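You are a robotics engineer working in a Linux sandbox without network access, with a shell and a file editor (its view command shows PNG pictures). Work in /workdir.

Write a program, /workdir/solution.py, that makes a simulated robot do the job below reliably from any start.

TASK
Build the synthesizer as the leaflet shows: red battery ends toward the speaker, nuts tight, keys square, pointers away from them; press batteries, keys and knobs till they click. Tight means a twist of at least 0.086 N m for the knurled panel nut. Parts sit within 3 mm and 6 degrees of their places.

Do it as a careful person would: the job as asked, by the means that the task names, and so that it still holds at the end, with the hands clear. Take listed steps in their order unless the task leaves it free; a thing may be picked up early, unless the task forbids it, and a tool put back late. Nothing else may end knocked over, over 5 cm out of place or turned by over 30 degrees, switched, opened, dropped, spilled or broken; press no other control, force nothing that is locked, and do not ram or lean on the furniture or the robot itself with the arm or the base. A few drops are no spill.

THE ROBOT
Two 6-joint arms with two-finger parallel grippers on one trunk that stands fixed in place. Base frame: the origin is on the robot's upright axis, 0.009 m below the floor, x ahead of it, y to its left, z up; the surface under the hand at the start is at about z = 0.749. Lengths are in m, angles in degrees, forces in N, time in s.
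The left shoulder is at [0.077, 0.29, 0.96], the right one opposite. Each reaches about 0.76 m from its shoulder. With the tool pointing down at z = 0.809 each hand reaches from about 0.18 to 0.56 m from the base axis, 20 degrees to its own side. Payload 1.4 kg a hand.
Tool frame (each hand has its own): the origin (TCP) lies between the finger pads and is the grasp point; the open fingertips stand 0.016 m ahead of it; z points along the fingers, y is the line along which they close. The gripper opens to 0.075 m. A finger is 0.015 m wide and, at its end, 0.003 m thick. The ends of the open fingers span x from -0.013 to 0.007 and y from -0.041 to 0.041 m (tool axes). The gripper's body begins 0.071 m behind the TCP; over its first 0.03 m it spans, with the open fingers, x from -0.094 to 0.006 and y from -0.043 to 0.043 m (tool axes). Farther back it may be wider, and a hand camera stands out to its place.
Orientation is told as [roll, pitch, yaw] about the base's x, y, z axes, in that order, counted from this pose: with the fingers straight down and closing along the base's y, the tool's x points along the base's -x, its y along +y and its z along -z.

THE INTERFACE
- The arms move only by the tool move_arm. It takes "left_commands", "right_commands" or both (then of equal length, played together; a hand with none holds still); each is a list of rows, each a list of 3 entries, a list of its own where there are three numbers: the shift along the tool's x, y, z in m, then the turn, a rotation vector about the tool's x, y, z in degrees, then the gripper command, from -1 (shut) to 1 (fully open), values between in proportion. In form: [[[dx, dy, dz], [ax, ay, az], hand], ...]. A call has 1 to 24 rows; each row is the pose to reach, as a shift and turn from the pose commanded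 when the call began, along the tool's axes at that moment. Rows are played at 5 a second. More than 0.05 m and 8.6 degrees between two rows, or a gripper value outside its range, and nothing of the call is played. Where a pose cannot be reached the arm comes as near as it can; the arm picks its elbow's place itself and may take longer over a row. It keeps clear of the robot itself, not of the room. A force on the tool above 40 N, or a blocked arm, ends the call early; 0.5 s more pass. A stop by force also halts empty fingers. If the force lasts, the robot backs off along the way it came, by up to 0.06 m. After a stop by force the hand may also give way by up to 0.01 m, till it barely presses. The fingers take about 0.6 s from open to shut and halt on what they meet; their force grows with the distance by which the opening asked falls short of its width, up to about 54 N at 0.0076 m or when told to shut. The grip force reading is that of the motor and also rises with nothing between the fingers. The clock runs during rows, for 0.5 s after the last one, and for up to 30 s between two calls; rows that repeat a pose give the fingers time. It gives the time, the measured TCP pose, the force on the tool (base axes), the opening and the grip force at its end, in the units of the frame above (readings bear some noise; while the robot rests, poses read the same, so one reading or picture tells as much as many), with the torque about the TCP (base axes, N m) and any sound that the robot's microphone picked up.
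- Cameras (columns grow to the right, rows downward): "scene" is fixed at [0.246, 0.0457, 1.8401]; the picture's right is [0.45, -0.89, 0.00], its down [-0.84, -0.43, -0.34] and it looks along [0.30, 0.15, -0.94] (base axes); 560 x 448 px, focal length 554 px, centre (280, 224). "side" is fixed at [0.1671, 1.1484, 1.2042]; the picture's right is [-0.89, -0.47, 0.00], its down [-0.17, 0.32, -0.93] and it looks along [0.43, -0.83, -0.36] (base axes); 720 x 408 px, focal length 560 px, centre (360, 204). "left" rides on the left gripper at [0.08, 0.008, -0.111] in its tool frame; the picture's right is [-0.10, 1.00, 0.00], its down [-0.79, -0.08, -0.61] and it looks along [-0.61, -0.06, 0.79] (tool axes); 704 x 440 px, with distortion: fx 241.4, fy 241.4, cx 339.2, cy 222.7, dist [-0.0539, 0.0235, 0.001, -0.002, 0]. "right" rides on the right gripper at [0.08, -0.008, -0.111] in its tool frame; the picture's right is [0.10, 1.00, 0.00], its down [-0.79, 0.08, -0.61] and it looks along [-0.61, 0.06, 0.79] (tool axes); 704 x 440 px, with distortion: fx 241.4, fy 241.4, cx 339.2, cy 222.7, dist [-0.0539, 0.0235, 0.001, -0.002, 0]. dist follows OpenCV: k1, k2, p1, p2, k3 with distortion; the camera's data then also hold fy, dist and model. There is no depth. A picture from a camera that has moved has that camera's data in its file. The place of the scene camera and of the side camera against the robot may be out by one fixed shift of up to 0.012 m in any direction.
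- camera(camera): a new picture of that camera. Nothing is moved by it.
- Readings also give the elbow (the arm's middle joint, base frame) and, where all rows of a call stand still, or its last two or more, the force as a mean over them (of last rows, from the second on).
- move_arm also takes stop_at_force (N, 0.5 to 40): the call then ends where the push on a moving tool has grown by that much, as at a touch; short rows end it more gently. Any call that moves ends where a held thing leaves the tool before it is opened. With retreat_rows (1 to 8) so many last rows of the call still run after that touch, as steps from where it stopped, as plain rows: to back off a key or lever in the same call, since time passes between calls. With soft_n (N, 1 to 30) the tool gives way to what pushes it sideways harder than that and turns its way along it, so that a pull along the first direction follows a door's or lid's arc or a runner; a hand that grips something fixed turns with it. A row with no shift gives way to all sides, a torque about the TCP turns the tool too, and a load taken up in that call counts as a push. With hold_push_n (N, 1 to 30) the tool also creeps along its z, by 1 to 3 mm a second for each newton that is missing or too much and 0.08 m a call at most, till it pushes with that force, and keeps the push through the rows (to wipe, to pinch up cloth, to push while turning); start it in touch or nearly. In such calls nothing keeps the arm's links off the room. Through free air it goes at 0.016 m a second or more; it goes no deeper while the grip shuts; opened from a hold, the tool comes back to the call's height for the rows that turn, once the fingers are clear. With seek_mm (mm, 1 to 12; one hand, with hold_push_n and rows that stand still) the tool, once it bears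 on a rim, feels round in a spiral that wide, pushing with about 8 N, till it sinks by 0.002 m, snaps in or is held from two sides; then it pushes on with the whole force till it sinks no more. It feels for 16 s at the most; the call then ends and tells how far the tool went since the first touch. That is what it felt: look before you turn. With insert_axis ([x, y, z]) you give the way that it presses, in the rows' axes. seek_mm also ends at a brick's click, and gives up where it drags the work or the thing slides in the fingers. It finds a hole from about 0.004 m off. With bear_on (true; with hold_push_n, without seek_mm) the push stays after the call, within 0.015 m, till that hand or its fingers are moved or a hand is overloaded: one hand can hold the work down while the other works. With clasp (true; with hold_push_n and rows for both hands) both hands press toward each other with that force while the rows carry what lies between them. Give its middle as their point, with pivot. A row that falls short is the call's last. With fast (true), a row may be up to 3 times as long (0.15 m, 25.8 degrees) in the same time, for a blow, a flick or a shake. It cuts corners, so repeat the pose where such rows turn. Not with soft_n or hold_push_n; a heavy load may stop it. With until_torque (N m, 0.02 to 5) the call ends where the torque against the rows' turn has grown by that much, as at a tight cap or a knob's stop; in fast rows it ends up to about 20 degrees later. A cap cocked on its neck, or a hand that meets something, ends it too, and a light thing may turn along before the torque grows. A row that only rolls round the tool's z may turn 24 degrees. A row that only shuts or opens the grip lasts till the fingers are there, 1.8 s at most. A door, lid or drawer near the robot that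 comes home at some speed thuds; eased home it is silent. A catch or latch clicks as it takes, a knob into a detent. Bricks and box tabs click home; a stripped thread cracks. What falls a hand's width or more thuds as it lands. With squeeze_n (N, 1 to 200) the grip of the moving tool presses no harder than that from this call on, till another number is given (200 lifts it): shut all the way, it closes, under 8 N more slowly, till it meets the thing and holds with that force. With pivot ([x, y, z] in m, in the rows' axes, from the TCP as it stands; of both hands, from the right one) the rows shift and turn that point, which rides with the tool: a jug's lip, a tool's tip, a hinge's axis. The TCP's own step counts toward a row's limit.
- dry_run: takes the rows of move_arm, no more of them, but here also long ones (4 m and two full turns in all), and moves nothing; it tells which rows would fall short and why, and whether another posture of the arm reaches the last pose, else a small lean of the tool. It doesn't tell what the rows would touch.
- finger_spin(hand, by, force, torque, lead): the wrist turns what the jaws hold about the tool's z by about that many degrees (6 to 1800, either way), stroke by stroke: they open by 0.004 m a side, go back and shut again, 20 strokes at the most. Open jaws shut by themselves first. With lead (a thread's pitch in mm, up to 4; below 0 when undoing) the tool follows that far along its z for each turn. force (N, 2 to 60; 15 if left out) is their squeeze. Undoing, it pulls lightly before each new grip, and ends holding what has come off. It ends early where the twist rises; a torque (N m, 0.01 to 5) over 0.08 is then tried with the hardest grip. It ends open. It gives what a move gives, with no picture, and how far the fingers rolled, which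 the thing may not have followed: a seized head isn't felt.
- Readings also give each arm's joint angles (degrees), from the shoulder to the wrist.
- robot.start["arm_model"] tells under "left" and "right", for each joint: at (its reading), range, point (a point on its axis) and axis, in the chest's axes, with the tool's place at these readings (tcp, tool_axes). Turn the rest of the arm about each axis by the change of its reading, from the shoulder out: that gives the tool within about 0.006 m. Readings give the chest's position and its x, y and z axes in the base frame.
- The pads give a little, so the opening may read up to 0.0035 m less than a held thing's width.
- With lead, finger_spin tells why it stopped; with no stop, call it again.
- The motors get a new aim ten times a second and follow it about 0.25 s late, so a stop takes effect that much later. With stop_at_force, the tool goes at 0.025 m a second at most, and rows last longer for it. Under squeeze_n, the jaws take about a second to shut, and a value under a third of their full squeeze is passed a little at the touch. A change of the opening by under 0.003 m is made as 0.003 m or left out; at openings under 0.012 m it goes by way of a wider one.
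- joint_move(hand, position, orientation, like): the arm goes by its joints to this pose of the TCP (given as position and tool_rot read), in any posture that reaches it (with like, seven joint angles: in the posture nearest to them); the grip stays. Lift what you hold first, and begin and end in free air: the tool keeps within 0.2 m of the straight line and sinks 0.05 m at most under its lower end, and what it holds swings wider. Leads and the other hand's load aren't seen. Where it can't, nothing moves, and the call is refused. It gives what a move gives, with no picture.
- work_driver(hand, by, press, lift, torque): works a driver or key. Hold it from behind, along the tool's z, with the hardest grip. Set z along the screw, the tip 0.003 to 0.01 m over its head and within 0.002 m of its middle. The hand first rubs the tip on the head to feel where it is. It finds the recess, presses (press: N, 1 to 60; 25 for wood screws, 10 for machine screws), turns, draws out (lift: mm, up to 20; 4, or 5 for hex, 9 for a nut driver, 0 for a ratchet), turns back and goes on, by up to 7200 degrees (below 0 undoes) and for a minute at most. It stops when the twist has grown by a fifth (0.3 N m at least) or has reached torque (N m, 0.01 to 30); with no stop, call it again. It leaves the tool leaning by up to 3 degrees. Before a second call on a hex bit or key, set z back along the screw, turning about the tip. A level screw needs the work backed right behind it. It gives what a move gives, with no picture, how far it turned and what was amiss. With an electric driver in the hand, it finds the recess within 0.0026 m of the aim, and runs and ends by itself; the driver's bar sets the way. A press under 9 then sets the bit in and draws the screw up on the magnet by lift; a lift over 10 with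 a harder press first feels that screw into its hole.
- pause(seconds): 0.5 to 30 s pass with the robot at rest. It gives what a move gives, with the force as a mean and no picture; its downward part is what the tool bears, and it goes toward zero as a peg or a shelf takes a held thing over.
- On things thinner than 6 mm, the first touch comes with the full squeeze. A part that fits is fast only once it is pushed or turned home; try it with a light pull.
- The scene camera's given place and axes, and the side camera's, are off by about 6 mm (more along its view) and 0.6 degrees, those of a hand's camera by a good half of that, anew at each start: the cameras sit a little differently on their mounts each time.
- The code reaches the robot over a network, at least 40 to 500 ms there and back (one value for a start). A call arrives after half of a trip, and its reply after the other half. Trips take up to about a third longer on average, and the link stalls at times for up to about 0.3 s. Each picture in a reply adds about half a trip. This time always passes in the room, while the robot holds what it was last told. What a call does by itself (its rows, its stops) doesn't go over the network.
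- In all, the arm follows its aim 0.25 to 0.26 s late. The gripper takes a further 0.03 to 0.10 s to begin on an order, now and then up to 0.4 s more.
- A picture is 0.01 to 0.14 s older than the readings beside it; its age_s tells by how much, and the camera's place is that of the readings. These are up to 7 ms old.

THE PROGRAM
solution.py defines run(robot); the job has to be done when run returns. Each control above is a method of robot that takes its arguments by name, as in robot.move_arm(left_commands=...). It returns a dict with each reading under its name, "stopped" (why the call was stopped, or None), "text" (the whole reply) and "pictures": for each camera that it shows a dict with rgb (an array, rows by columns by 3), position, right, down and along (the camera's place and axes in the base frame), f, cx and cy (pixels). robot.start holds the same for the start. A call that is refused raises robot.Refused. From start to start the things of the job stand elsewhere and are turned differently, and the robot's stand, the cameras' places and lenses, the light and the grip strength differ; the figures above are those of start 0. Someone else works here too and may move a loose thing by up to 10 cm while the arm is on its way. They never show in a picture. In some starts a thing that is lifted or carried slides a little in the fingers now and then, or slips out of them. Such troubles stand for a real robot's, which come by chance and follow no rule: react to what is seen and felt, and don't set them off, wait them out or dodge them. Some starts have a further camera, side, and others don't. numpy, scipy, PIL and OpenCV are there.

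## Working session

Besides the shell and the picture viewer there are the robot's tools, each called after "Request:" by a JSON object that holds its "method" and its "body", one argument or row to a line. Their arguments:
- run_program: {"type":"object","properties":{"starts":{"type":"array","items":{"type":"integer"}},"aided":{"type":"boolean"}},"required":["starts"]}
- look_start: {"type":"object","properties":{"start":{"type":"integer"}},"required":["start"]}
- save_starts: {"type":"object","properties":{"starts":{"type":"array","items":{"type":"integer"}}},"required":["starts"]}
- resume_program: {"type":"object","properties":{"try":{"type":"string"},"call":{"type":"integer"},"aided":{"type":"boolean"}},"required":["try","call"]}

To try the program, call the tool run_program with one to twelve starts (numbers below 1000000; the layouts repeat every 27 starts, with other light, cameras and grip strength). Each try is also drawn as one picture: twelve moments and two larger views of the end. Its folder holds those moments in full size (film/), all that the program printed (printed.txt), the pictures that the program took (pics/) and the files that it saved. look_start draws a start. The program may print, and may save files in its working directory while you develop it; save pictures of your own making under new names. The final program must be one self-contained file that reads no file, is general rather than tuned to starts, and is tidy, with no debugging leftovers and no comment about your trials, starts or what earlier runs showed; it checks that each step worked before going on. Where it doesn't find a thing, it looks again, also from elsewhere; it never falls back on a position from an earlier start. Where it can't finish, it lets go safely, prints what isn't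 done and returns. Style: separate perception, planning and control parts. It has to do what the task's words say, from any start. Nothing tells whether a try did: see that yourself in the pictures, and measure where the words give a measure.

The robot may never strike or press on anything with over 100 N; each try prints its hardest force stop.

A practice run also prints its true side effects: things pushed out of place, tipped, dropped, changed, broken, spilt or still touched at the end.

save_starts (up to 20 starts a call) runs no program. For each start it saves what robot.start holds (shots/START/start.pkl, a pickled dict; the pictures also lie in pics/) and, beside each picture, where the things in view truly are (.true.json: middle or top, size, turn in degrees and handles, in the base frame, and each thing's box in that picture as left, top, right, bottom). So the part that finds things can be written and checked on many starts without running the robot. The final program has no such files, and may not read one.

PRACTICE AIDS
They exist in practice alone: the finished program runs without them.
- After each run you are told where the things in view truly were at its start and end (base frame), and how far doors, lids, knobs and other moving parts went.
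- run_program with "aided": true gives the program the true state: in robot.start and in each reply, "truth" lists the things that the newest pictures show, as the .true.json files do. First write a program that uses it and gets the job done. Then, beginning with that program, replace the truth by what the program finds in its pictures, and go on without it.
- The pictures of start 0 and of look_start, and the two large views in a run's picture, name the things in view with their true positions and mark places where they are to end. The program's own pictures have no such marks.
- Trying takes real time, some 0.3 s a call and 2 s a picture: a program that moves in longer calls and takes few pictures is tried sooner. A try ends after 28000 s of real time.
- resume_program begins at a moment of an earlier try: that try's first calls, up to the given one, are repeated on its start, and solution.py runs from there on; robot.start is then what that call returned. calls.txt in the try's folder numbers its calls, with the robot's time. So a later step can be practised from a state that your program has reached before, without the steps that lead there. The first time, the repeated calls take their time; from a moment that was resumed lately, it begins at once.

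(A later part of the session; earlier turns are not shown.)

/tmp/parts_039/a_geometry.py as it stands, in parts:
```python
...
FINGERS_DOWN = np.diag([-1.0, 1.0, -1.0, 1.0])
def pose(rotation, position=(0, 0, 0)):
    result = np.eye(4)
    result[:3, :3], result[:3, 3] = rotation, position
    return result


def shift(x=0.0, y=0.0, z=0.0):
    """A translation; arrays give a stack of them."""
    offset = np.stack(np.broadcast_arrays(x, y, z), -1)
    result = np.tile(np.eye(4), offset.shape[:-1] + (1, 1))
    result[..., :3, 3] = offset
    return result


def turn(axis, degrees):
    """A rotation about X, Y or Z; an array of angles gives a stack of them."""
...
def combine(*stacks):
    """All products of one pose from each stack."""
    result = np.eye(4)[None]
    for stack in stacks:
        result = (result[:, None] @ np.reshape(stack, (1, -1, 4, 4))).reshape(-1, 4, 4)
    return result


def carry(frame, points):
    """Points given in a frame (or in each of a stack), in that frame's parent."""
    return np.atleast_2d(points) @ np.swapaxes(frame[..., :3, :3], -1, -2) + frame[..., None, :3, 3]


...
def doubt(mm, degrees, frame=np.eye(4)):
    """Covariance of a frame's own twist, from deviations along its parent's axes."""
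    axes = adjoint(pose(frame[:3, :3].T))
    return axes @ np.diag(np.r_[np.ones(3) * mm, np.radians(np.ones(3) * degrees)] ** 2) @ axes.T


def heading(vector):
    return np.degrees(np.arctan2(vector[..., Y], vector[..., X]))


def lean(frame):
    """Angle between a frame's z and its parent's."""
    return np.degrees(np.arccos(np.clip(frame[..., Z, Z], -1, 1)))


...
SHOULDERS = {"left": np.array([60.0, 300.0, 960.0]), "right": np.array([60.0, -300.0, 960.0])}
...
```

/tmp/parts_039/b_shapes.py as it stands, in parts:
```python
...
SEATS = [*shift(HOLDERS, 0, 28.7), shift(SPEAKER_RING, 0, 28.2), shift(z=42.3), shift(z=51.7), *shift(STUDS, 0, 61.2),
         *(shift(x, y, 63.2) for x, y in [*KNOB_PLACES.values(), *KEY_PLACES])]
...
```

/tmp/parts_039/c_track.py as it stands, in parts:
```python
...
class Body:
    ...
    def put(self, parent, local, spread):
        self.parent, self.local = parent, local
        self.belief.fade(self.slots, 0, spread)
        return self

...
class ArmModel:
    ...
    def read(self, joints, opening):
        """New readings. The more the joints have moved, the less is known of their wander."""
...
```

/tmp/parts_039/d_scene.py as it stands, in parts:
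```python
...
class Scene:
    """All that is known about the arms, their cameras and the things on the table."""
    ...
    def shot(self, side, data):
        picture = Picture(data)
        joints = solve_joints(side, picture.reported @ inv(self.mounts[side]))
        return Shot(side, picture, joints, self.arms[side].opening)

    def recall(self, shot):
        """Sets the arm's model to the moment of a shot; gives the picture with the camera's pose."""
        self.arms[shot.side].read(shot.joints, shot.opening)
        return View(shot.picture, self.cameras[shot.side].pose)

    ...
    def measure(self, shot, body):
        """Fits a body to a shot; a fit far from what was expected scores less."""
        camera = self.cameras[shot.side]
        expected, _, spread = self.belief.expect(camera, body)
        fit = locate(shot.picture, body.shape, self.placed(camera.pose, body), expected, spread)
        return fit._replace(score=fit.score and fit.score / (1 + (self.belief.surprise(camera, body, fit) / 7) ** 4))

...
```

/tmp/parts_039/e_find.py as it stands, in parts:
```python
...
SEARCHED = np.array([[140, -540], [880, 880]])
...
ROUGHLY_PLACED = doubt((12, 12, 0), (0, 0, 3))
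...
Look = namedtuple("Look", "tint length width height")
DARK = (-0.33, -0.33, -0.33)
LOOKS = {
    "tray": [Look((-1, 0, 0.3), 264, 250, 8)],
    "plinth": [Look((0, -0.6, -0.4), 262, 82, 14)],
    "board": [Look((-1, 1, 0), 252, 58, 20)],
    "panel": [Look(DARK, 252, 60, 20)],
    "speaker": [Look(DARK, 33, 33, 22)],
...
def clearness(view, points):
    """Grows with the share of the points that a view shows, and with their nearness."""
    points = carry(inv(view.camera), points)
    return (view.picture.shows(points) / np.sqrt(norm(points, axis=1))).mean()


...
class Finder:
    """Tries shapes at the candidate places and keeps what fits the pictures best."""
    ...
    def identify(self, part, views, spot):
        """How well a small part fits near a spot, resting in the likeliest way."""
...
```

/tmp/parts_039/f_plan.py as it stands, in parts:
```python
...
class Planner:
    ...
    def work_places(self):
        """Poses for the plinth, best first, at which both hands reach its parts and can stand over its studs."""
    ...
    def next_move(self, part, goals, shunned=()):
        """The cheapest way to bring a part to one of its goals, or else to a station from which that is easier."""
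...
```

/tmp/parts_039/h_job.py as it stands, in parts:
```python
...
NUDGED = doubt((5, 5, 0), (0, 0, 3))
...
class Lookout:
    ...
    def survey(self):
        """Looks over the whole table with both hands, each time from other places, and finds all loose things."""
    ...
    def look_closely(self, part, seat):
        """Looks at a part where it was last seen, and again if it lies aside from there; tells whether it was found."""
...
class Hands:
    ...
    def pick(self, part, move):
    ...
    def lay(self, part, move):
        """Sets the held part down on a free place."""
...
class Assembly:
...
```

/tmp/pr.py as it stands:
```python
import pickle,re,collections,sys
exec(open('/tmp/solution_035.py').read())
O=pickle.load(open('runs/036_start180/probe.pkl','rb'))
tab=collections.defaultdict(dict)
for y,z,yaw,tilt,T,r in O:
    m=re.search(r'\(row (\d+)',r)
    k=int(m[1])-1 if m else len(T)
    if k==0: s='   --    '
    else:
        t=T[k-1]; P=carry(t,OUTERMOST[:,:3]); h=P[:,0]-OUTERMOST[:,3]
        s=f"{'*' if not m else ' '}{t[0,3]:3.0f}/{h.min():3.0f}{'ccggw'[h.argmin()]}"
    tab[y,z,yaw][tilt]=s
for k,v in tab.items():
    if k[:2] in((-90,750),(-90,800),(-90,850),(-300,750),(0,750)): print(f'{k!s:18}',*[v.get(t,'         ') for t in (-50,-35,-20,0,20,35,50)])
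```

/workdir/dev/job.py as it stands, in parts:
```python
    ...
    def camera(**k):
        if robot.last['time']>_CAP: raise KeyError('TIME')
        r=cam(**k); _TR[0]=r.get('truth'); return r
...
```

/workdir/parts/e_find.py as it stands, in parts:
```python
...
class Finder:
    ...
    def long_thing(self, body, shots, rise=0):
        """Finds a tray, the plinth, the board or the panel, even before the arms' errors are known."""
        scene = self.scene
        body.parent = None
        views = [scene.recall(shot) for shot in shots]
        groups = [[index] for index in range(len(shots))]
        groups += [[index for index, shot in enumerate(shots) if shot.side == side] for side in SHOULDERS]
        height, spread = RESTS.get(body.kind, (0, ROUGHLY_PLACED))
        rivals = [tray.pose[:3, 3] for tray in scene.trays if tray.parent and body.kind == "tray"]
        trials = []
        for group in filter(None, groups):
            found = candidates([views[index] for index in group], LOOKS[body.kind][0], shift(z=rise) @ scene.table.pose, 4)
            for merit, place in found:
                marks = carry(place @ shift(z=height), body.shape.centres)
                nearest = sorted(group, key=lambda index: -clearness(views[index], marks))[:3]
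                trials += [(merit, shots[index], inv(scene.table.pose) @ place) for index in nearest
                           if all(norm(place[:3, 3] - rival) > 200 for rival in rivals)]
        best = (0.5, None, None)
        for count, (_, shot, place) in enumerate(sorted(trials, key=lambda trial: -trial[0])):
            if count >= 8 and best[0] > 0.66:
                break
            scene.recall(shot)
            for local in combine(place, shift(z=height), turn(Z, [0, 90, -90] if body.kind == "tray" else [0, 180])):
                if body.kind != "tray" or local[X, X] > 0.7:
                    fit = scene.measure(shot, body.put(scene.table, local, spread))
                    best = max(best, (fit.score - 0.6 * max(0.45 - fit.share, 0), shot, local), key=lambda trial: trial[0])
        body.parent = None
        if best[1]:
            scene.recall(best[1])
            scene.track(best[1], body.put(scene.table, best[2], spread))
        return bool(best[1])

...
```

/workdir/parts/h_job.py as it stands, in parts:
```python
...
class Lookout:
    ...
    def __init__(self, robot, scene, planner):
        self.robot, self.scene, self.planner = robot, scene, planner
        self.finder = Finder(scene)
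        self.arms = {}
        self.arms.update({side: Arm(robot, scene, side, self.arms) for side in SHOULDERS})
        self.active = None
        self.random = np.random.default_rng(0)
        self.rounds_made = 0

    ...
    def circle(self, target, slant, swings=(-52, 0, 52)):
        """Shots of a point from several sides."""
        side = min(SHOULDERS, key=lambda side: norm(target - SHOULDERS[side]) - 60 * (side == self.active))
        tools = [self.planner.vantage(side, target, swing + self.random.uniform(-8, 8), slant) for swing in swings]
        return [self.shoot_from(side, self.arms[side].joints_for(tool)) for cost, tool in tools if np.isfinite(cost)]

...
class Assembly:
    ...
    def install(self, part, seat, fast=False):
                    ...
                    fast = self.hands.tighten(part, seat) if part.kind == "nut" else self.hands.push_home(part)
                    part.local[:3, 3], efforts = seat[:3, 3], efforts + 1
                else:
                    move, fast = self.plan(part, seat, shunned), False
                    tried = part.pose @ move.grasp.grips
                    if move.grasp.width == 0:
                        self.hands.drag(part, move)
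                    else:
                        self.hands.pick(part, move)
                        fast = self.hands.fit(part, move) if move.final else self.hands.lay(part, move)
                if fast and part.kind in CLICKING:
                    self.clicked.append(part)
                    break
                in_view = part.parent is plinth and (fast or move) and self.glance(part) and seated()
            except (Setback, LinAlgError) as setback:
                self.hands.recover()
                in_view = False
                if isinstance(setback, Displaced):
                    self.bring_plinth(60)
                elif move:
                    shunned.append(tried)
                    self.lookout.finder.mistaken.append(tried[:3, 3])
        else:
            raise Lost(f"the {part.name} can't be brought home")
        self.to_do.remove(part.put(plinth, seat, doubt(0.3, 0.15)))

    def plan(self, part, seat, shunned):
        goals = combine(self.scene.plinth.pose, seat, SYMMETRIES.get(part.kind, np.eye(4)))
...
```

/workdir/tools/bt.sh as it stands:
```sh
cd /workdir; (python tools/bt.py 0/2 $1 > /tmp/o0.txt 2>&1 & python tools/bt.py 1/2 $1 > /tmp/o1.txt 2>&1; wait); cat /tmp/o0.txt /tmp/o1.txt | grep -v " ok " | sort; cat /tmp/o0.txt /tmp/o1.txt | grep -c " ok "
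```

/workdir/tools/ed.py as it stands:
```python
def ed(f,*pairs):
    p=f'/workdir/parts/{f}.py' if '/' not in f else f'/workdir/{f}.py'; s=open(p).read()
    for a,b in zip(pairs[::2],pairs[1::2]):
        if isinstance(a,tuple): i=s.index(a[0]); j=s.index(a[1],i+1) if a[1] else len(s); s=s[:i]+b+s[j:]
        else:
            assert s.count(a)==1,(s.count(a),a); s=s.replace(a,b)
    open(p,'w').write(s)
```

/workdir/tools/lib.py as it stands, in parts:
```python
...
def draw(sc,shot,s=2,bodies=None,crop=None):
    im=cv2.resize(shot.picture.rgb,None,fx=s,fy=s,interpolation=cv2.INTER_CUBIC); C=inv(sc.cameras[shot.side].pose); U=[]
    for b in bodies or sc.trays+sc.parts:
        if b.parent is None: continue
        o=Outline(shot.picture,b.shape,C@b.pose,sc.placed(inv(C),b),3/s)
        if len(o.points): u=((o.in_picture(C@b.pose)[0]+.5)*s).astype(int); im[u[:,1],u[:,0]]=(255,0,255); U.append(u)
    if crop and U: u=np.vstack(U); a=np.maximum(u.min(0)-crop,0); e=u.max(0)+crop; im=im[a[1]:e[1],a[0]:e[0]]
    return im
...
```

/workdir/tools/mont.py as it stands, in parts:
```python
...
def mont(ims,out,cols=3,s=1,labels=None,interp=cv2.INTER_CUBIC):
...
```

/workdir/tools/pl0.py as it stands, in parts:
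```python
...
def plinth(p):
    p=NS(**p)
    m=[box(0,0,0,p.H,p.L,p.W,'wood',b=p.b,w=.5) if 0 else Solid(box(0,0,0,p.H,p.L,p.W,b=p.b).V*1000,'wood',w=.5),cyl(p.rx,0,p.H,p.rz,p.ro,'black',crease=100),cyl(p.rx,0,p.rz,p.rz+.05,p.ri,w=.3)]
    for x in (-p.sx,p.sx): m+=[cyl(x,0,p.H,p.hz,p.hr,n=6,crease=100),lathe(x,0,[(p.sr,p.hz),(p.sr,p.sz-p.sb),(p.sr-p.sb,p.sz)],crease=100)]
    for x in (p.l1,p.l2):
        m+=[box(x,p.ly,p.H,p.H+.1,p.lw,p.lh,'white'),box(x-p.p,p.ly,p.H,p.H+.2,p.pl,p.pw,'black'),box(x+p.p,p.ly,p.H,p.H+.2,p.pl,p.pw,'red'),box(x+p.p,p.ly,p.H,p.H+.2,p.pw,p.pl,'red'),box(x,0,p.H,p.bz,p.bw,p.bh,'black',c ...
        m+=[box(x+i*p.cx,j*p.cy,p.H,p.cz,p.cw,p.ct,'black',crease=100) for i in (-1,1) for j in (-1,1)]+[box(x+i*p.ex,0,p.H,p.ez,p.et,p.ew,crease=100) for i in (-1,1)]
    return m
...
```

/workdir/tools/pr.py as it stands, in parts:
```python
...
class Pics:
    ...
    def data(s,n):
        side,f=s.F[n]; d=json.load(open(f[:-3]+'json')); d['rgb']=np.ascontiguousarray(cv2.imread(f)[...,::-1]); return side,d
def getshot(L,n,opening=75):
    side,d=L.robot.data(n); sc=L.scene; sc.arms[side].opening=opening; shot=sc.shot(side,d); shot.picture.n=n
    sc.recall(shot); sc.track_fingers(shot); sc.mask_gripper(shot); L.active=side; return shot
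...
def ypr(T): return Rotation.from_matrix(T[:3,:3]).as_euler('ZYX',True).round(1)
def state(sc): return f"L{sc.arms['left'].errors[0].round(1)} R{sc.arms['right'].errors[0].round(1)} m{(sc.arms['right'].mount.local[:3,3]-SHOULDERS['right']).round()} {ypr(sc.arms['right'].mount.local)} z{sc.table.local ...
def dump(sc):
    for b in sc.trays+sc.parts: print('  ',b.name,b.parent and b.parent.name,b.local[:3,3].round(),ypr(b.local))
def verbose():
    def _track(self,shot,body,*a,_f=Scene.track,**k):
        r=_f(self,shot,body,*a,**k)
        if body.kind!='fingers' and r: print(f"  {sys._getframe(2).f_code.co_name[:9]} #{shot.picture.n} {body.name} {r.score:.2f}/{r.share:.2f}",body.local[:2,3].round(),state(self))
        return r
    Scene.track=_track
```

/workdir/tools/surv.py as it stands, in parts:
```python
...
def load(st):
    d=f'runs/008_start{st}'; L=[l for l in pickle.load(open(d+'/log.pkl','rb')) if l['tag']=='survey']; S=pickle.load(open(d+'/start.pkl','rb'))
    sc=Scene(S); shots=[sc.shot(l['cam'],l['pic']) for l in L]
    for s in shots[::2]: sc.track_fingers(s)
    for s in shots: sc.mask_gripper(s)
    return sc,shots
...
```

```bash
cd /workdir && cat > /tmp/t1.py <<'E'
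exec(open('/workdir/tools/pr.py').read())
A=Assembly(Pics('039_start198')); sc=A.scene; L=A.lookout; P=A.planner; pl=sc.plinth
L.survey(); print(state(sc)); verbose()
L.look_closely(pl,None); print(pl.local[:3,3],ypr(pl.local))
places=P.work_places(); print([(p[:2,3],heading(p[:,0]).round()) for p in places])
mv=P.next_move(pl,places); print(mv.goal[:3,3],heading(mv.goal[:,0]))
for n in (65,67,74,89,91,97):
    side,d=L.robot.data(n); s=sc.shot(side,d); sc.recall(s); T=sc.arms[side].pose; print(n,T[:3,3].round(),ypr(T@FINGERS_DOWN))
pl.put(sc.table,inv(sc.table.pose)@mv.goal,NUDGED); L.robot.k=L.robot.N.index(82)
L.look_closely(pl,None); print(pl.local[:3,3],ypr(pl.local),lean(pl.pose))
places=P.work_places(); print([(p[:2,3],heading(p[:,0]).round()) for p in places])
E
python /tmp/t1.py
```

```text
L[-0.1 -0.1 -0.4 -2.1 -1.  -0. ] R[-0.1 -0.1  0.3 -0.6 -2.7  1.9] m[11. -6.  4.] [-0.4 -0.9 -0.2] z739
  find_long #62 plinth 0.75/0.69 [394. 138.] L[-0.1 -0.1 -0.4 -2.1 -1.  -0. ] R[-0.1 -0.1  0.3 -0.6 -2.7  1.9] m[11. -6.  4.] [-0.4 -0.9 -0.2] z739
  find_long #57 plinth 0.77/0.61 [394. 137.] L[-0.1 -0.1 -0.4 -2.1 -1.1 -0. ] R[-0.1 -0.1  0.3 -0.6 -2.7  1.9] m[11. -6.  4.] [-0.4 -0.9 -0.2] z739
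  find_long #60 plinth 0.72/0.64 [394. 138.] L[-0.1 -0.1 -0.4 -2.  -1.1 -0. ] R[-0.1 -0.1  0.3 -0.6 -2.7  1.9] m[11. -6.  4.] [-0.4 -0.9 -0.2] z739
[393.83 137.52   0.  ] [154.4   0.    0. ]
[(array([352., 132.]), np.float64(-90.0))]
[352.   132.   738.53] -90.0
65 [388. 142. 815.] [-25.3  -0.7   0.3]
67 [385. 141. 791.] [-25.9   0.3  -0.1]
74 [336.  88. 809.] [74.5 -0.7  0.5]
89 [337.  86. 824.] [-104.6   -3.2    2.5]
91 [334.  87. 799.] [-105.2   -3.     1.7]
97 [315. 344. 809.] [-90.4  -1.   -0.1]
  find_long #84 plinth 0.52/0.85 [339.  96.] L[-0.  -0.1 -0.4 -2.  -1.1 -0. ] R[-0.1 -0.1  0.3 -0.6 -2.7  1.9] m[13. -5.  4.] [-0.3 -0.9 -0.2] z739
[338.77  96.38   4.9 ] [-104.3   -1.3    1.4] 1.8483411058850832
[(array([352., 132.]), np.float64(-90.0))]
```

```bash
cd /workdir && sed -n '/^class Outline/,/^class Belief/p' parts/c_track.py; ls runs/*/states.pkl | wc -l; nproc
```

```text
class Outline:
    """Points on those edges of a shape that a picture should show, view being its pose in the camera."""
    FEWEST = 8

    def __init__(self, picture, shape, view, others, spacing):
        self.picture = picture
        first, second = (shape.sides @ inv(view)[:, 3] > 0).T
        shown = (first != second) | (first & second & shape.sharp)
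        edges = shape.edges[shown]
        ends = np.clip(picture.project(carry(view, edges)), -300, 1000)
        counts = norm(ends[:, 0] - ends[:, 1], axis=1) * shape.weights[shown] / spacing
        run = np.r_[0, np.cumsum(counts)]
        marks = np.arange(0.5, run[-1])
        index = np.searchsorted(run, marks) - 1
        along = edges[index, 1] - edges[index, 0]
        self.points = edges[index, 0] + along * ((marks - run[index]) / counts[index])[:, None]
        self.along, self.contrast = unit(along), np.zeros_like(along)
        self.keep(picture.shows(carry(view, self.points)))
        if len(self.points):
            self.drop_hidden(view, [(shape, view)] + others)
        self.share = len(self.points) / max(len(marks), 1)
        self.usable = len(self.points) >= self.FEWEST

    def keep(self, which):
        self.points, self.along, self.contrast = self.points[which], self.along[which], self.contrast[which]

    def drop_hidden(self, view, placed):
        """Also notes which way the colour should change across each edge, where that is known."""
        pixels, normals = self.in_picture(view)
        beside = self.picture.rays([pixels - 0.8 * normals, pixels + 0.8 * normals])
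        depth, colour = trace(placed, np.vstack([carry(view, self.points), beside]))
        _, before, after = np.split(colour, 3)
        dark_before, dark_after = (side[:, 0] == COLOURS["rubber"][0] for side in (before, after))
        change = np.nan_to_num(after - before)
        hue = change - 0.8 * change.mean(1, keepdims=True)
        on_felt = (before[:, :1] == COLOURS["felt"][0]) | (after[:, :1] == COLOURS["felt"][0])
        change = np.where((norm(hue, axis=1, keepdims=True) > 55) | on_felt, hue, change)
        change += 200.0 * (dark_before * 1 - dark_after)[:, None]
        self.contrast = unit(change) * (norm(change, axis=1, keepdims=True) > 50)
        self.keep((depth[:len(pixels)] > 0.997) & ~(dark_before & dark_after))

    def in_picture(self, view):
        pixels, ahead = self.picture.project(carry(view, [self.points, self.points + 0.1 * self.along]))
        return pixels, unit(ahead - pixels)[:, ::-1] * [1, -1]

    def motion(self, view, directions):
        """How far each point moves along a direction in the picture, for each part of a twist."""
        points = carry(view, self.points)
        pull = np.c_[directions, -(directions * points[:, :2]).sum(1) / points[:, Z]]
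        pull = pull * self.picture.focal / points[:, 2:] @ view[:3, :3]
        return np.c_[pull, np.cross(self.points, pull)]

    def match(self, view, span):
        """The likeliest edge within span pixels of each point: its place, normal, strength and darker side."""
        pixels, normals = self.in_picture(view)
        steps = np.arange(-span - 1.5, span + 1.6, 0.5)
        line = pixels[:, None] + normals[:, None] * steps[:, None]
        profile = sum(self.picture.sample(line + normals[:, None, ::-1] * [k, -k]) for k in (-1, 0, 1)) / 3
        change = profile[:, 2:] - profile[:, :-2]
        slope = norm(change, axis=2)
        middle, steps = slope[:, 1:-1], steps[2:-2]
        peak = (middle >= slope[:, 2:]) & (middle > slope[:, :-2]) & (middle > 4)
        # In shadow the brightness may change the wrong way, but the hue still changes as it should.
        hue = (profile - profile.mean(2, keepdims=True)) / (profile.mean(2, keepdims=True) + 25)
        in_colour, in_hue = (np.einsum("ijk,ik->ij", a, self.contrast) for a in (change[:, 1:-1], hue[:, 3:-1] - hue[:, 1:-3]))
        peak &= (in_colour >= 0.3 * middle * self.contrast.any(1)[:, None]) | (in_hue > 0.03)
        relative = (middle / (profile[:, 2:-2].mean(2) + 25)) ** 2
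        strength = peak * relative / (relative + 0.01)
        best = (strength * np.exp(-0.85 * (steps / span) ** 2)).argmax(1)
        rows = np.arange(len(best))
        low, top, high = (slope[rows, best + k] for k in range(3))
        offset = steps[best] + 0.25 * np.clip((low - high) / np.minimum(low - 2 * top + high, -1e-6), -1, 1)
        darker = np.tanh((profile[rows, best] - profile[rows, best + 4]).mean(1) / 40)
        return pixels + normals * offset[:, None], normals, strength[rows, best], darker


def likeness(picture, shape, view, others):
    """The share of a shape's visible area that has about the hue it should have."""
    grid = np.mgrid[-1:1:13j, -1:1:13j, :1].reshape(3, -1).T
    rays = view[:3, 3] + 0.8 * shape.radius * grid
    depth, colour = trace([(shape, view)], rays)
    shown = (depth < trace(others, rays)[0]) & picture.shows(rays)
    if not shown.any():
        return 0
    seen, wanted = np.log([picture.sample(picture.project(rays[None, shown]))[0] + 25, np.nan_to_num(colour[shown]) + 25])
    seen, wanted = seen - seen.mean(1, keepdims=True), wanted - wanted.mean(1, keepdims=True)
    along = (seen * unit(wanted)).sum(1)
    return np.where(norm(wanted, axis=1) < 0.2, norm(seen, axis=1) < 0.3,
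                    (along > 0.85 * norm(seen, axis=1)) & (along > 0.3 * norm(wanted, axis=1))).mean()


Fit = namedtuple("Fit", "score view share information pull")
USUAL_SPILL, SPILL_DOUBT = 0.2, 0.3


def refine(picture, shape, others, expected, spread, view):
    """Moves a view till the shape's edges lie on the picture's, held to the expected view by its spread.

    Light spills over edges toward their darker side; by how many pixels is fitted along with the view.
    """
    spacing = np.clip(shape.radius * picture.focal / norm(view[:3, 3]) / 12, 1.2, 3)
    stiffness, spill = block_diag(inv(spread + doubt(0.3, 0.1)), SPILL_DOUBT ** -2), USUAL_SPILL
    for spans in ((3.5, 2.5), (2, 2)):
        outline = Outline(picture, shape, view, others, spacing)
        if not outline.usable:
            return Fit(0, view, 0, None, None)
        trust = 12 / (1 + len(outline.points) / 40)
        for span in spans:
            found, normals, strength, darker = outline.match(view, span)
            motion = np.c_[outline.motion(view, normals), darker]
            for _ in range(3):
                miss = ((found - picture.project(carry(view, outline.points))) * normals).sum(1) - spill * darker
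                weighted = motion.T * trust * strength / (1 + (miss / (0.4 * span)) ** 2) ** 2
                information, pull = weighted @ motion, weighted @ miss
                strayed = np.r_[twist_between(expected, view), spill - USUAL_SPILL]
                step = np.linalg.solve(information + stiffness, pull - stiffness @ strayed)
                view, spill = moved(view, step[:6]), spill + step[6]
    pull -= information @ step
    information -= np.outer(information[6], information[6]) / (information + stiffness)[6, 6]
    return Fit((strength * np.exp(-0.8 * miss ** 2)).mean(), view, outline.share, information[:6, :6], pull[:6])


def likely_views(picture, shape, others, expected, spread):
    """A coarse-to-fine random search for the few views, within the spread, that lie best on edges."""
    outline = Outline(picture, shape, expected, others, 2)
    if not outline.usable:
        return [expected]
    random = np.random.default_rng(len(outline.points))
    outline.keep(random.permutation(len(outline.points))[:160])
    pixels, normals = (a.astype(np.float32) for a in outline.in_picture(expected))
    root = np.linalg.cholesky(spread + doubt(0.1, 0.01))
    motion = np.stack([outline.motion(expected, normals * 0 + axis) for axis in np.eye(2)], 1).reshape(-1, 6) @ root
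    metric = motion.T @ motion / len(pixels)
    reach = np.sqrt(np.trace(metric))
    if reach < 1.5:
        return [expected]
    guesses = np.vstack([np.zeros(6), 1.3 * random.normal(size=(int(min(100 * reach, 1500)), 6))])
    known, contrast = outline.contrast.any(1), outline.contrast.astype(np.float32)
    for blur in np.repeat([b for b in (3.5, 2.4, 1.6) if b < reach / 4] + [1.0], 2):
        image = picture.log_blur(blur)
        places = pixels + (guesses @ motion.T).astype(np.float32).reshape(len(guesses), -1, 2)
        across = normals * np.float32(blur)
        change = picture.sample(places + across, image) - picture.sample(places - across, image)
        slope = np.where(known, np.einsum("ijk,jk->ij", change, contrast).clip(0),
                         np.sqrt(np.einsum("ijk,ijk->ij", change, change)))
        merit = (slope / (slope + 0.25)).mean(1) - 0.001 * (guesses ** 2).sum(1)
        best = guesses[np.argsort(-merit)[:int(np.clip(2 * reach, 8, 30))]]
        jitter = np.linalg.cholesky(inv(2 * np.eye(6) + 0.75 * metric / blur ** 2))
        guesses = np.vstack([best, np.repeat(best, 20, 0) + random.normal(size=(20 * len(best), 6)) @ jitter.T])
    distinct = []
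    for guess in best:
        if all((guess - other) @ metric @ (guess - other) > 6 for other in distinct):
            distinct.append(guess)
    return [moved(expected, root @ guess) for guess in distinct[:3]]


def locate(picture, shape, others, expected, spread):
    fits = [refine(picture, shape, others, expected, spread, view)
            for view in likely_views(picture, shape, others, expected, spread)]
    return max(fits, key=lambda fit: fit.score)


# =============================================================================
# Perception 2: one Kalman filter over the arms' errors and all poses
# =============================================================================

def copied(fields):
    return {name: value.copy() if isinstance(value, np.ndarray) else value for name, value in fields.items()}


class Belief:
60
2
```

```bash
cd /workdir && cat > /tmp/t1.py <<'E'
exec(open('/workdir/tools/pr.py').read())
A=Assembly(Pics('039_start198')); sc=A.scene; L=A.lookout
_lt=Finder.long_thing; _c=candidates; _m=Scene.measure
def lt(s,b,shots,rise=0):
    global candidates
    if b.name!='right tray': return _lt(s,b,shots,rise)
    def candidates(v,*a):
        r=_c(v,*a); print([x.picture.n for x in v],[(round(float(m),2),p[:2,3],round(heading(p[:,0]))) for m,p in r]); return r
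    def m(s,shot,b):
        f=_m(s,shot,b); print('  ',shot.picture.n,b.local[:2,3],round(f.score,2),round(f.share,2),(s.cameras[shot.side].pose@f.view)[:3,3].round()); return f
    Scene.measure=m
    _lt(s,b,shots,rise); ims=[]
    for sh in shots: sc.recall(sh); ims.append(draw(sc,sh,1,[b]))
    mont(ims,'/tmp/a.png',3,0.6,[sh.picture.n for sh in shots]); sys.exit()
Finder.long_thing=lt
L.survey()
E
python /tmp/t1.py | sed 's/array//g'
```

```text
[33] [(0.2, ([ 440., -192.]), 78), (0.2, ([ 492., -204.]), 81), (0.18, ([ 372., -196.]), -6), (0.14, ([ 324., -336.]), 48)]
[36] [(0.24, ([ 548., -208.]), -81), (0.19, ([ 472., -200.]), 0), (0.19, ([ 724., -184.]), 3), (0.18, ([ 624., -280.]), -39)]
[38] [(0.34, ([ 548., -196.]), 0), (0.22, ([564., -24.]), -90), (0.22, ([ 672., -200.]), -6), (0.22, ([548., -56.]), -9)]
[41] [(0.22, ([424.  , 192.87]), 60), (0.2, ([360.  ,  56.87]), -18), (0.2, ([520.  , -15.13]), 87), (0.19, ([380.  , 120.87]), -39)]
[43] [(0.34, ([ 500., -180.]), 0), (0.22, ([ 468., -232.]), -57), (0.18, ([436., -56.]), -9), (0.17, ([ 452., -112.]), -45)]
[46] [(0.21, ([ 296., -156.]), 84), (0.21, ([ 332., -180.]), -69), (0.16, ([312., -20.]), -15), (0.16, ([ 460., -144.]), -69)]
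[48] [(0.16, ([308., -28.]), 72), (0.15, ([ 268., -336.]), 75), (0.14, ([ 304., -204.]), 21), (0.14, ([ 348., -324.]), 51)]
[33, 36, 38, 41, 43, 46, 48] [(0.43, ([ 544., -184.]), 0), (0.22, ([348.,  36.]), -21), (0.21, ([ 704., -192.]), -87), (0.21, ([ 532., -352.]), 87)]
   36 [ 544. -184.] 0.41 0.6 [ 523. -188.  733.]
   38 [ 544. -184.] 0.55 0.61 [ 542. -191.  739.]
   41 [ 544. -184.] 0.52 0.35 [ 547. -184.  757.]
   38 [ 548. -196.] 0.54 0.6 [ 542. -191.  739.]
   43 [ 500. -180.] 0.49 0.84 [ 538. -182.  739.]
   36 [ 548. -208.] 0.39 0.54 [ 545. -187.  721.]
   43 [ 468. -232.] 0.07 0.91 [ 529. -218.  716.]
   41 [348.  36.] 0.09 0.45 [366.  74. 735.]
   43 [348.  36.] 0.1 0.68 [458.  66. 746.]
   38 [348.  36.] 0.07 0.79 [471. 118. 724.]
   38 [564. -24.] 0.18 0.92 [545.  61. 749.]
   38 [ 672. -200.] 0.12 0.91 [ 741. -193.  738.]
   41 [424.   192.87] 0.24 0.71 [438. 203. 714.]
   38 [548. -56.] 0.07 0.86 [687. -52. 746.]
   36 [ 704. -192.] 0.38 0.87 [ 740. -177.  726.]
   38 [ 704. -192.] 0.31 0.91 [ 746. -192.  758.]
   46 [ 704. -192.] 0.61 0.3 [ 735. -158.  777.]
   36 [ 532. -352.] 0.06 0.85 [ 604. -376.  739.]
   43 [ 532. -352.] 0.12 0.86 [ 548. -282.  707.]
   38 [ 532. -352.] 0.11 0.43 [ 563. -269.  715.]
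   46 [ 296. -156.] 0.18 0.74 [ 344. -165.  731.]
   46 [ 332. -180.] 0.09 0.72 [ 351. -169.  734.]
   41 [360.    56.87] 0.05 0.82 [417. 105. 735.]
   33 [ 440. -192.] 0.22 0.79 [ 511. -186.  733.]
   41 [520.   -15.13] 0.19 0.7 [550. -47. 750.]
   33 [ 492. -204.] 0.58 0.8 [ 528. -180.  725.]
   41 [380.   120.87] 0.04 0.88 [430. 161. 735.]
   36 [ 472. -200.] 0.59 0.53 [ 472. -185.  723.]
   36 [ 724. -184.] 0.38 0.85 [ 738. -179.  736.]
   33 [ 372. -196.] 0.19 0.91 [ 468. -186.  728.]
   36 [ 624. -280.] 0.09 0.74 [ 675. -304.  749.]
   43 [436. -56.] 0.06 0.62 [538.   7. 740.]
   43 [ 452. -112.] 0.08 0.62 [ 537. -133.  743.]
   43 [ 452. -112.] 0.06 0.52 [ 536. -124.  745.]
   46 [312. -20.] 0.17 0.55 [346.  16. 742.]
   48 [308. -28.] 0.07 0.35 [476.  17. 758.]
   46 [ 460. -144.] 0.2 0.66 [ 545. -168.  750.]
   48 [ 268. -336.] 0.06 0.61 [ 305. -348.  738.]
   33 [ 324. -336.] 0.04 0.84 [ 415. -342.  732.]
   48 [ 304. -204.] 0.02 0.54 [ 421. -167.  745.]
   48 [ 348. -324.] 0.03 0.73 [ 448. -283.  744.]
   36 [ 472. -200.] 0.59 0.53 [ 472. -185.  723.]
```

View /tmp/a.png

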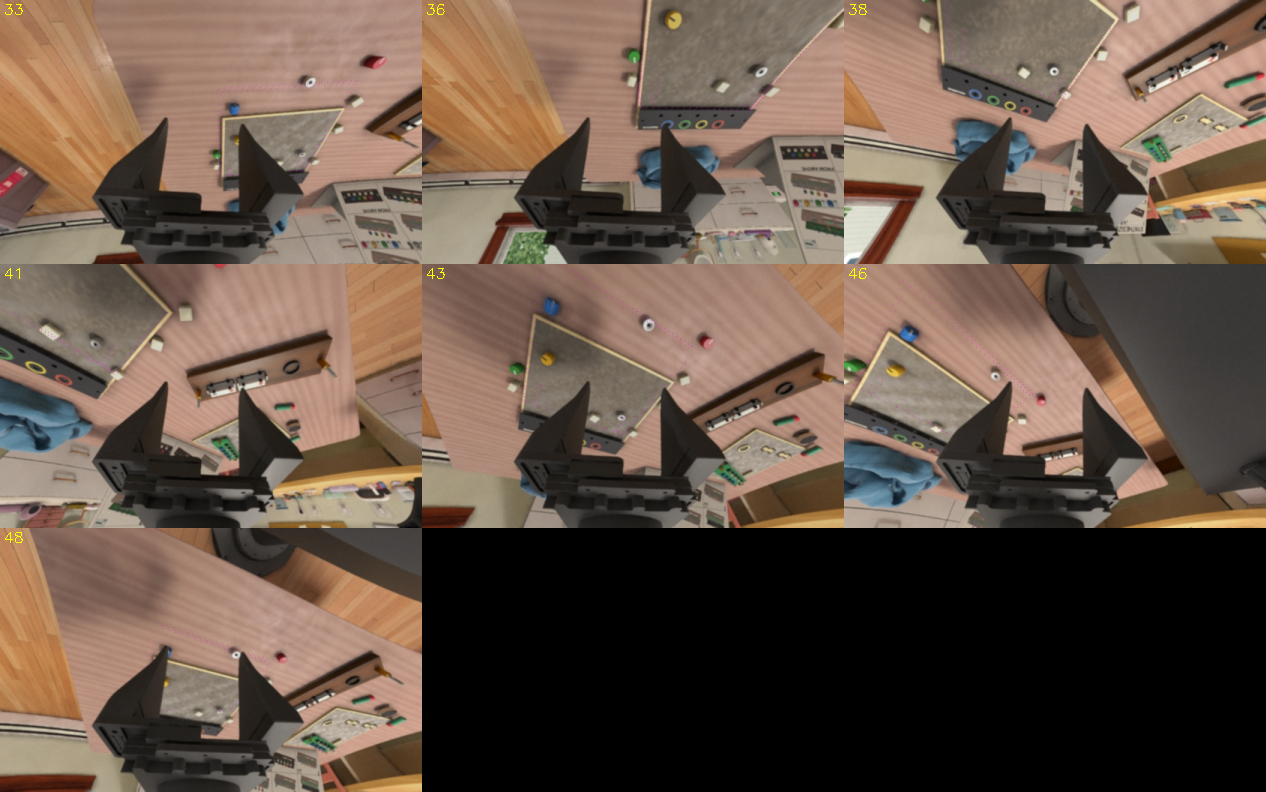

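```bash
cd /workdir && cat > /tmp/p_stat.py <<'E'
STAT=[]
def _lt(self,body,shots,rise=0,_f=Finder.long_thing):
    scene=self.scene
    if body.kind=='tray':
        body.parent=None
        views = [scene.recall(shot) for shot in shots]
        groups = [[index] for index in range(len(shots))]+[list(range(len(shots)))]
        rivals = [tray.pose[:3, 3] for tray in scene.trays if tray.parent]
        trials=[]
        for group in groups:
            for merit, place in candidates([views[index] for index in group], LOOKS['tray'][0], scene.table.pose, 4):
                marks = carry(place, body.shape.centres)
                nearest = sorted(group, key=lambda index: -clearness(views[index], marks))[:3]
                trials += [(merit, index, inv(scene.table.pose) @ place,len(group)) for index in nearest if all(norm(place[:3, 3] - rival) > 200 for rival in rivals)]
        m=scene.arms[shots[0].side].mount; true=of(body)[1][:2,3]-(of(m)[1]-m.local)[:2,3]; rows=[]
        for merit,i,place,g in sorted(trials,key=lambda t:-t[0]):
            scene.recall(shots[i])
            for local in combine(place, turn(Z, [0, 90, -90])):
                if local[X,X]>0.7:
                    fit=scene.measure(shots[i],body.put(scene.table,local,ROUGHLY_PLACED))
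                    rows.append([merit,g,fit.score,fit.share,*(local[:2,3]-true),*((views[i].camera@fit.view)[:2,3]-true)])
        STAT.append((run,seed,body.name,np.array(rows))); pickle.dump(STAT,open(f'/tmp/stat{k}.pkl','wb'))
    return _f(self,body,shots,rise)
Finder.long_thing=_lt
E
time PATCH=/tmp/p_stat.py bash tools/bt.sh 1
```

```text
49
real	6m40.708s
user	12m37.072s
sys	0m3.168s
```

```bash
cd /workdir && cat > /tmp/t2.py <<'E'
import pickle,numpy as np
from numpy.linalg import norm
S=pickle.load(open('/tmp/stat0.pkl','rb'))+pickle.load(open('/tmp/stat1.pkl','rb'))
for k in (0,0.3,0.5,0.8,1.2):
    M=[]
    for run,seed,name,r in S:
        v=r[:,2]-0.6*(0.45-r[:,3]).clip(0)+k*(r[:,0]-0.25); ok=norm(r[:,6:8],axis=1)<30
        M.append((v[ok].max(initial=0)-v[~ok].max(),v[ok].max(initial=0),v[~ok].max(),norm(r[v.argmax(),4:6]),norm(r[v.argmax(),6:8])))
    M=np.array(M); print(k,'margin',np.sort(M[:,0])[:7].round(2),'true',np.sort(M[:,1])[:4].round(2),'prior off',np.sort(M[:,3])[-6:].round(),'fit off',np.sort(M[:,4])[-6:].round())
P=[]
for run,seed,name,r in S:
    p=r[r[:,1]>1]; ok=norm(p[:,4:6],axis=1)<35; P.append((p[ok,0].max(initial=0)-p[~ok,0].max(initial=0),p[ok,0].max(initial=0)))
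P=np.array(P); print(np.sort(P[:,0])[:12].round(2),np.percentile(P[:,1],[5,25,50,75]).round(2))
E
python /tmp/t2.py
```

```text
0 margin [-0.6  -0.58 -0.57 -0.57 -0.41 -0.41 -0.24] true [0.   0.   0.   0.13] prior off [46. 47. 51. 52. 63. 63.] fit off [42. 42. 42. 45. 46. 50.]
0.3 margin [-0.65 -0.63 -0.61 -0.58 -0.49 -0.42 -0.24] true [0.   0.   0.   0.09] prior off [44. 44. 51. 52. 60. 63.] fit off [41. 42. 44. 45. 46. 50.]
0.5 margin [-0.71 -0.64 -0.63 -0.59 -0.54 -0.46 -0.24] true [0.   0.   0.   0.06] prior off [44. 44. 51. 52. 60. 63.] fit off [41. 42. 42. 45. 46. 50.]
0.8 margin [-0.79 -0.67 -0.67 -0.62 -0.61 -0.54 -0.24] true [0.   0.   0.   0.02] prior off [44. 44. 47. 52. 60. 63.] fit off [39. 39. 41. 42. 46. 50.]
1.2 margin [-0.87 -0.73 -0.72 -0.72 -0.64 -0.63 -0.35] true [0. 0. 0. 0.] prior off [ 44.  47.  52.  60.  76. 595.] fit off [ 39.  41.  46.  50.  70. 604.]
[-0.49 -0.47 -0.46 -0.44 -0.43 -0.43 -0.42 -0.42 -0.41 -0.41 -0.4  -0.37] [0.   0.34 0.42 0.47]
```

```bash
cd /workdir && cat > /tmp/t2.py <<'E'
import pickle,numpy as np
from numpy.linalg import norm
np.set_printoptions(suppress=True,linewidth=170)
S=pickle.load(open('/tmp/stat0.pkl','rb'))+pickle.load(open('/tmp/stat1.pkl','rb'))
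P=[]
for run,seed,name,r in S:
    p=r[r[:,1]>1]; ok=norm(p[:,4:6],axis=1)<60; P.append((p[ok,0].max(initial=0)-p[~ok,0].max(initial=0),p[ok,0].max(initial=0),norm(p[0,4:6])))
P=np.array(P); print(np.sort(P[:,0])[:12].round(2),np.percentile(P[:,1],[5,25,50,75]).round(2),np.sort(P[:,2])[-20:].round())
for k in (0,0.3,0.5,0.8):
    M=[]
    for run,seed,name,r in S:
        v=r[:,2]-0.6*(0.45-r[:,3]).clip(0)+k*(r[:,0]-0.25); ok=norm(r[:,6:8],axis=1)<55
        M.append((v[ok].max(initial=0)-v[~ok].max(),v[ok].max(initial=0),v[~ok].max(),norm(r[v.argmax(),4:6]-r[v.argmax(),6:8]),norm(r[v.argmax(),6:8])))
    M=np.array(M); print(k,'margin',np.sort(M[:,0])[:7].round(2),'true',np.sort(M[:,1])[:4].round(2),'wrong',np.sort(M[:,2])[-3:].round(2),'prior-fit',np.sort(M[:,3])[-6:].round())
E
python /tmp/t2.py
```

```text
[-0.4  -0.35 -0.31 -0.1  -0.1  -0.08 -0.08 -0.06 -0.05 -0.04 -0.04 -0.03] [0.32 0.37 0.43 0.47] [ 45.  47. 523. 542. 559. 566. 568. 574. 574. 592. 593. 593. 594. 595. 595. 605. 607. 616. 618. 621.]
0 margin [0.07 0.07 0.07 0.08 0.08 0.11 0.12] true [0.52 0.54 0.55 0.56] wrong [0.59 0.59 0.6 ] prior-fit [34. 39. 40. 41. 48. 54.]
0.3 margin [0.05 0.06 0.08 0.08 0.09 0.09 0.09] true [0.53 0.57 0.58 0.58] wrong [0.58 0.6  0.6 ] prior-fit [30. 32. 34. 40. 44. 48.]
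0.5 margin [0.06 0.06 0.06 0.07 0.08 0.08 0.08] true [0.55 0.59 0.6  0.6 ] wrong [0.61 0.62 0.66] prior-fit [27. 28. 28. 32. 40. 44.]
0.8 margin [0.03 0.04 0.06 0.07 0.08 0.09 0.09] true [0.59 0.61 0.64 0.64] wrong [0.67 0.72 0.76] prior-fit [25. 26. 27. 28. 40. 44.]
```

```bash
cd /workdir && cat > /tmp/t2.py <<'E'
import pickle,numpy as np,glob
from numpy.linalg import norm
np.set_printoptions(suppress=True,linewidth=170)
S=pickle.load(open('/tmp/stat0.pkl','rb'))+pickle.load(open('/tmp/stat1.pkl','rb'))
S=[(a,b,n,r[r[:,5]>-330] if n[0]=='l' else r) for a,b,n,r in S]
P=[]
for run,seed,name,r in S:
    p=r[r[:,1]>1]; ok=norm(p[:,4:6],axis=1)<60; P.append((p[ok,0].max(initial=0)-p[~ok,0].max(initial=0),p[ok,0].max(initial=0),norm(p[0,4:6])))
    if P[-1][0]<0.03: print(run,name,np.round(P[-1],2))
P=np.array(P); print(np.sort(P[:,0])[:12].round(2),np.percentile(P[:,1],[5,25,50,75]).round(2),np.sort(P[:,2])[-8:].round())
for k in (0,0.3,0.5,0.8):
    M=[]
    for run,seed,name,r in S:
        v=r[:,2]-0.6*(0.45-r[:,3]).clip(0)+k*(r[:,0]-0.25); ok=norm(r[:,6:8],axis=1)<55
        M.append((v[ok].max(initial=0)-v[~ok].max(),v[ok].max(initial=0),v[~ok].max(),norm(r[v.argmax(),4:6]-r[v.argmax(),6:8]),norm(r[v.argmax(),6:8])))
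    M=np.array(M); print(k,'margin',np.sort(M[:,0])[:7].round(2),'true',np.sort(M[:,1])[:4].round(2),'wrong',np.sort(M[:,2])[-3:].round(2),'prior-fit',np.sort(M[:,3])[-6:].round())
exec(open('/workdir/tools/pr.py').read())
sc=Assembly(Pics('039_start198')).scene
Y_=np.array([[x[1+sc.belief.members.index(t)][1][1,3] for t in sc.trays] for x in (pickle.load(open(f,'rb')) for f in glob.glob('/tmp/cv_*.pkl'))]); print(Y_.min(0),Y_.max(0),len(Y_))
E
python /tmp/t2.py
```

```text
031_start142 left tray [-0.34  0.   63.29]
038_start188 left tray [ 0.03  0.32 33.7 ]
034_start163 left tray [-0.32  0.   63.17]
034_start173 left tray [-0.27  0.   74.43]
[-0.34 -0.32 -0.27  0.03  0.07  0.07  0.07  0.07  0.07  0.07  0.08  0.08] [0.32 0.37 0.43 0.47] [44. 44. 45. 47. 52. 63. 63. 74.]
0 margin [0.07 0.07 0.08 0.12 0.14 0.15 0.16] true [0.52 0.54 0.55 0.56] wrong [0.59 0.59 0.6 ] prior-fit [34. 39. 40. 41. 48. 54.]
0.3 margin [0.05 0.06 0.08 0.09 0.14 0.15 0.15] true [0.53 0.57 0.58 0.58] wrong [0.58 0.58 0.6 ] prior-fit [30. 32. 34. 40. 44. 48.]
0.5 margin [0.06 0.06 0.07 0.08 0.13 0.14 0.14] true [0.55 0.59 0.6  0.6 ] wrong [0.58 0.61 0.61] prior-fit [27. 28. 28. 32. 40. 44.]
0.8 margin [0.04 0.07 0.09 0.12 0.12 0.14 0.17] true [0.59 0.61 0.64 0.64] wrong [0.62 0.64 0.67] prior-fit [25. 26. 27. 28. 40. 44.]
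[ 328.73 -232.58] [592.68  17.76] 69
```

```bash
cd /workdir && cat > /tmp/e.py <<'E'
exec(open('tools/ed.py').read())
ed('e_find',
'''        rivals = [tray.pose[:3, 3] for tray in scene.trays if tray.parent and body.kind == "tray"]
        trials = []
''','''        is_tray, trials = body.kind == "tray", []
''',
'''                trials += [(merit, shots[index], inv(scene.table.pose) @ place) for index in nearest
                           if all(norm(place[:3, 3] - rival) > 200 for rival in rivals)]
''','''                if not is_tray or (place[Y, 3] > SEARCHED[:, Y].mean()) == (body.name == "left tray"):
                    trials += [(merit, shots[index], inv(scene.table.pose) @ place) for index in nearest]
''',
'''        for count, (_, shot, place) in enumerate(''','''        for count, (merit, shot, place) in enumerate(''',
'''            for local in combine(place, shift(z=height), turn(Z, [0, 90, -90] if body.kind == "tray" else [0, 180])):
                if body.kind != "tray" or local[X, X] > 0.7:
                    fit = scene.measure(shot, body.put(scene.table, local, spread))
                    best = max(best, (fit.score - 0.6 * max(0.45 - fit.share, 0), shot, local), key=lambda trial: trial[0])
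''','''            for local in combine(place, shift(z=height), turn(Z, [0, 90, -90] if is_tray else [0, 180])):
                if not is_tray or local[X, X] > 0.7:
                    fit = scene.measure(shot, body.put(scene.table, local, spread))
                    # In a single shot, a tray's few straight edges also fit at wrong places.
                    score = fit.score - 0.6 * max(0.45 - fit.share, 0) + 0.5 * is_tray * (merit - 0.25)
                    best = max(best, (score, shot, local), key=lambda trial: trial[0])
''')
ed('h_job',
'''        self.active = None
''','''        self.active = self.next_to_look = None
''',
'''        """Shots of a point from several sides."""
        side = min(SHOULDERS, key=lambda side: norm(target - SHOULDERS[side]) - 60 * (side == self.active))
''','''        """Shots of a point from several sides."""
        nearer = min(SHOULDERS, key=lambda side: norm(target - SHOULDERS[side]) - 60 * (side == self.active))
        side, self.next_to_look = self.next_to_look or nearer, None
''',
'''                    else:
                        self.hands.pick(part, move)
                        fast = self.hands.fit(part, move) if move.final else self.hands.lay(part, move)
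''','''                    elif move.final:
                        self.hands.pick(part, move)
                        fast = self.hands.fit(part, move)
                    else:
                        self.hands.pick(part, move)
                        self.hands.lay(part, move)
                        shunned.clear()
''',
'''                    self.lookout.finder.mistaken.append(tried[:3, 3])
''','''                    self.lookout.finder.mistaken.append(tried[:3, 3])
                    # The two hands may disagree on the part's place, so one that fails again looks for itself.
                    self.lookout.next_to_look = None if len(shunned) % 2 else move.side
''',
'''        self.to_do.remove(part.put(plinth, seat, doubt(0.3, 0.15)))
''','''        self.to_do.remove(part.put(plinth, seat, doubt(0.3, 0.15)))
        self.planner.obstructed.clear()
''')
E
python /tmp/e.py; cat > /tmp/t3.py <<'E'
exec(open('/workdir/tools/pr.py').read())
A=Assembly(Pics('039_start206')); sc=A.scene; L=A.lookout
L.survey(); print(state(sc))
sc.plinth.put(sc.table,shift(420,274)@turn(Z,-75),NUDGED)
for b,s in zip(sc.batteries,SEATS): b.put(sc.plinth,s,doubt(.3,.3))
sp=sc.speaker; sp.parent=None
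close=L.views([getshot(L,n) for n in (194,196,198)])
wide=L.views([getshot(L,n) for n in L.robot.N if 200<n<245])
looks=[Look(DARK,33,33,22)]+[Look(t,w,w,h) for t in ((-2,0,2),(0,0,1),(-1,0,1.5),(-0.3,0,1.3)) for w,h in ((39,8),(21,19))]
for V in close,wide:
  for lk in looks:
    c=candidates(V,lk,sc.table.pose,100); r=[(i,round(float(m),2),p[:2,3]) for i,(m,p) in enumerate(c) if norm(p[:2,3]-[335,-40])<30][:1]; print(lk,r,round(c[0][0],2))
  spot=shift(*r[0][2])@sc.table.pose
  s=L.finder.identify(sp,V,spot); print(s.score,s.place[:3,3],lean(s.place))
E
python /tmp/t3.py
```

```text
L[-0.1 -0.4 -0.5 -0.4 -0.7 -1.1] R[ 0.  -0.2 -0.1 -1.   1.1 -0.4] m[-1.  0.  2.] [ 0.1 -0.9 -0. ] z750
Look(tint=(-0.33, -0.33, -0.33), length=33, width=33, height=22) [(46, 0.14, array([318.5 , -58.87]))] 0.39
Look(tint=(-2, 0, 2), length=39, width=39, height=8) [(71, 0.11, array([336.5 , -64.87]))] 0.77
Look(tint=(-2, 0, 2), length=21, width=21, height=19) [] 0.75
Look(tint=(0, 0, 1), length=39, width=39, height=8) [(14, 0.23, array([345.5 , -16.87]))] 0.71
Look(tint=(0, 0, 1), length=21, width=21, height=19) [] 0.6
Look(tint=(-1, 0, 1.5), length=39, width=39, height=8) [(18, 0.18, array([345.5 , -18.37]))] 0.75
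Look(tint=(-1, 0, 1.5), length=21, width=21, height=19) [] 0.71
Look(tint=(-0.3, 0, 1.3), length=39, width=39, height=8) [(12, 0.24, array([345.5 , -16.87]))] 0.74
Look(tint=(-0.3, 0, 1.3), length=21, width=21, height=19) [] 0.67Traceback (most recent call last):
  File "/tmp/t3.py", line 13, in <module>
    spot=shift(*r[0][2])@sc.table.pose
                ~^^^
IndexError: list index out of range
```

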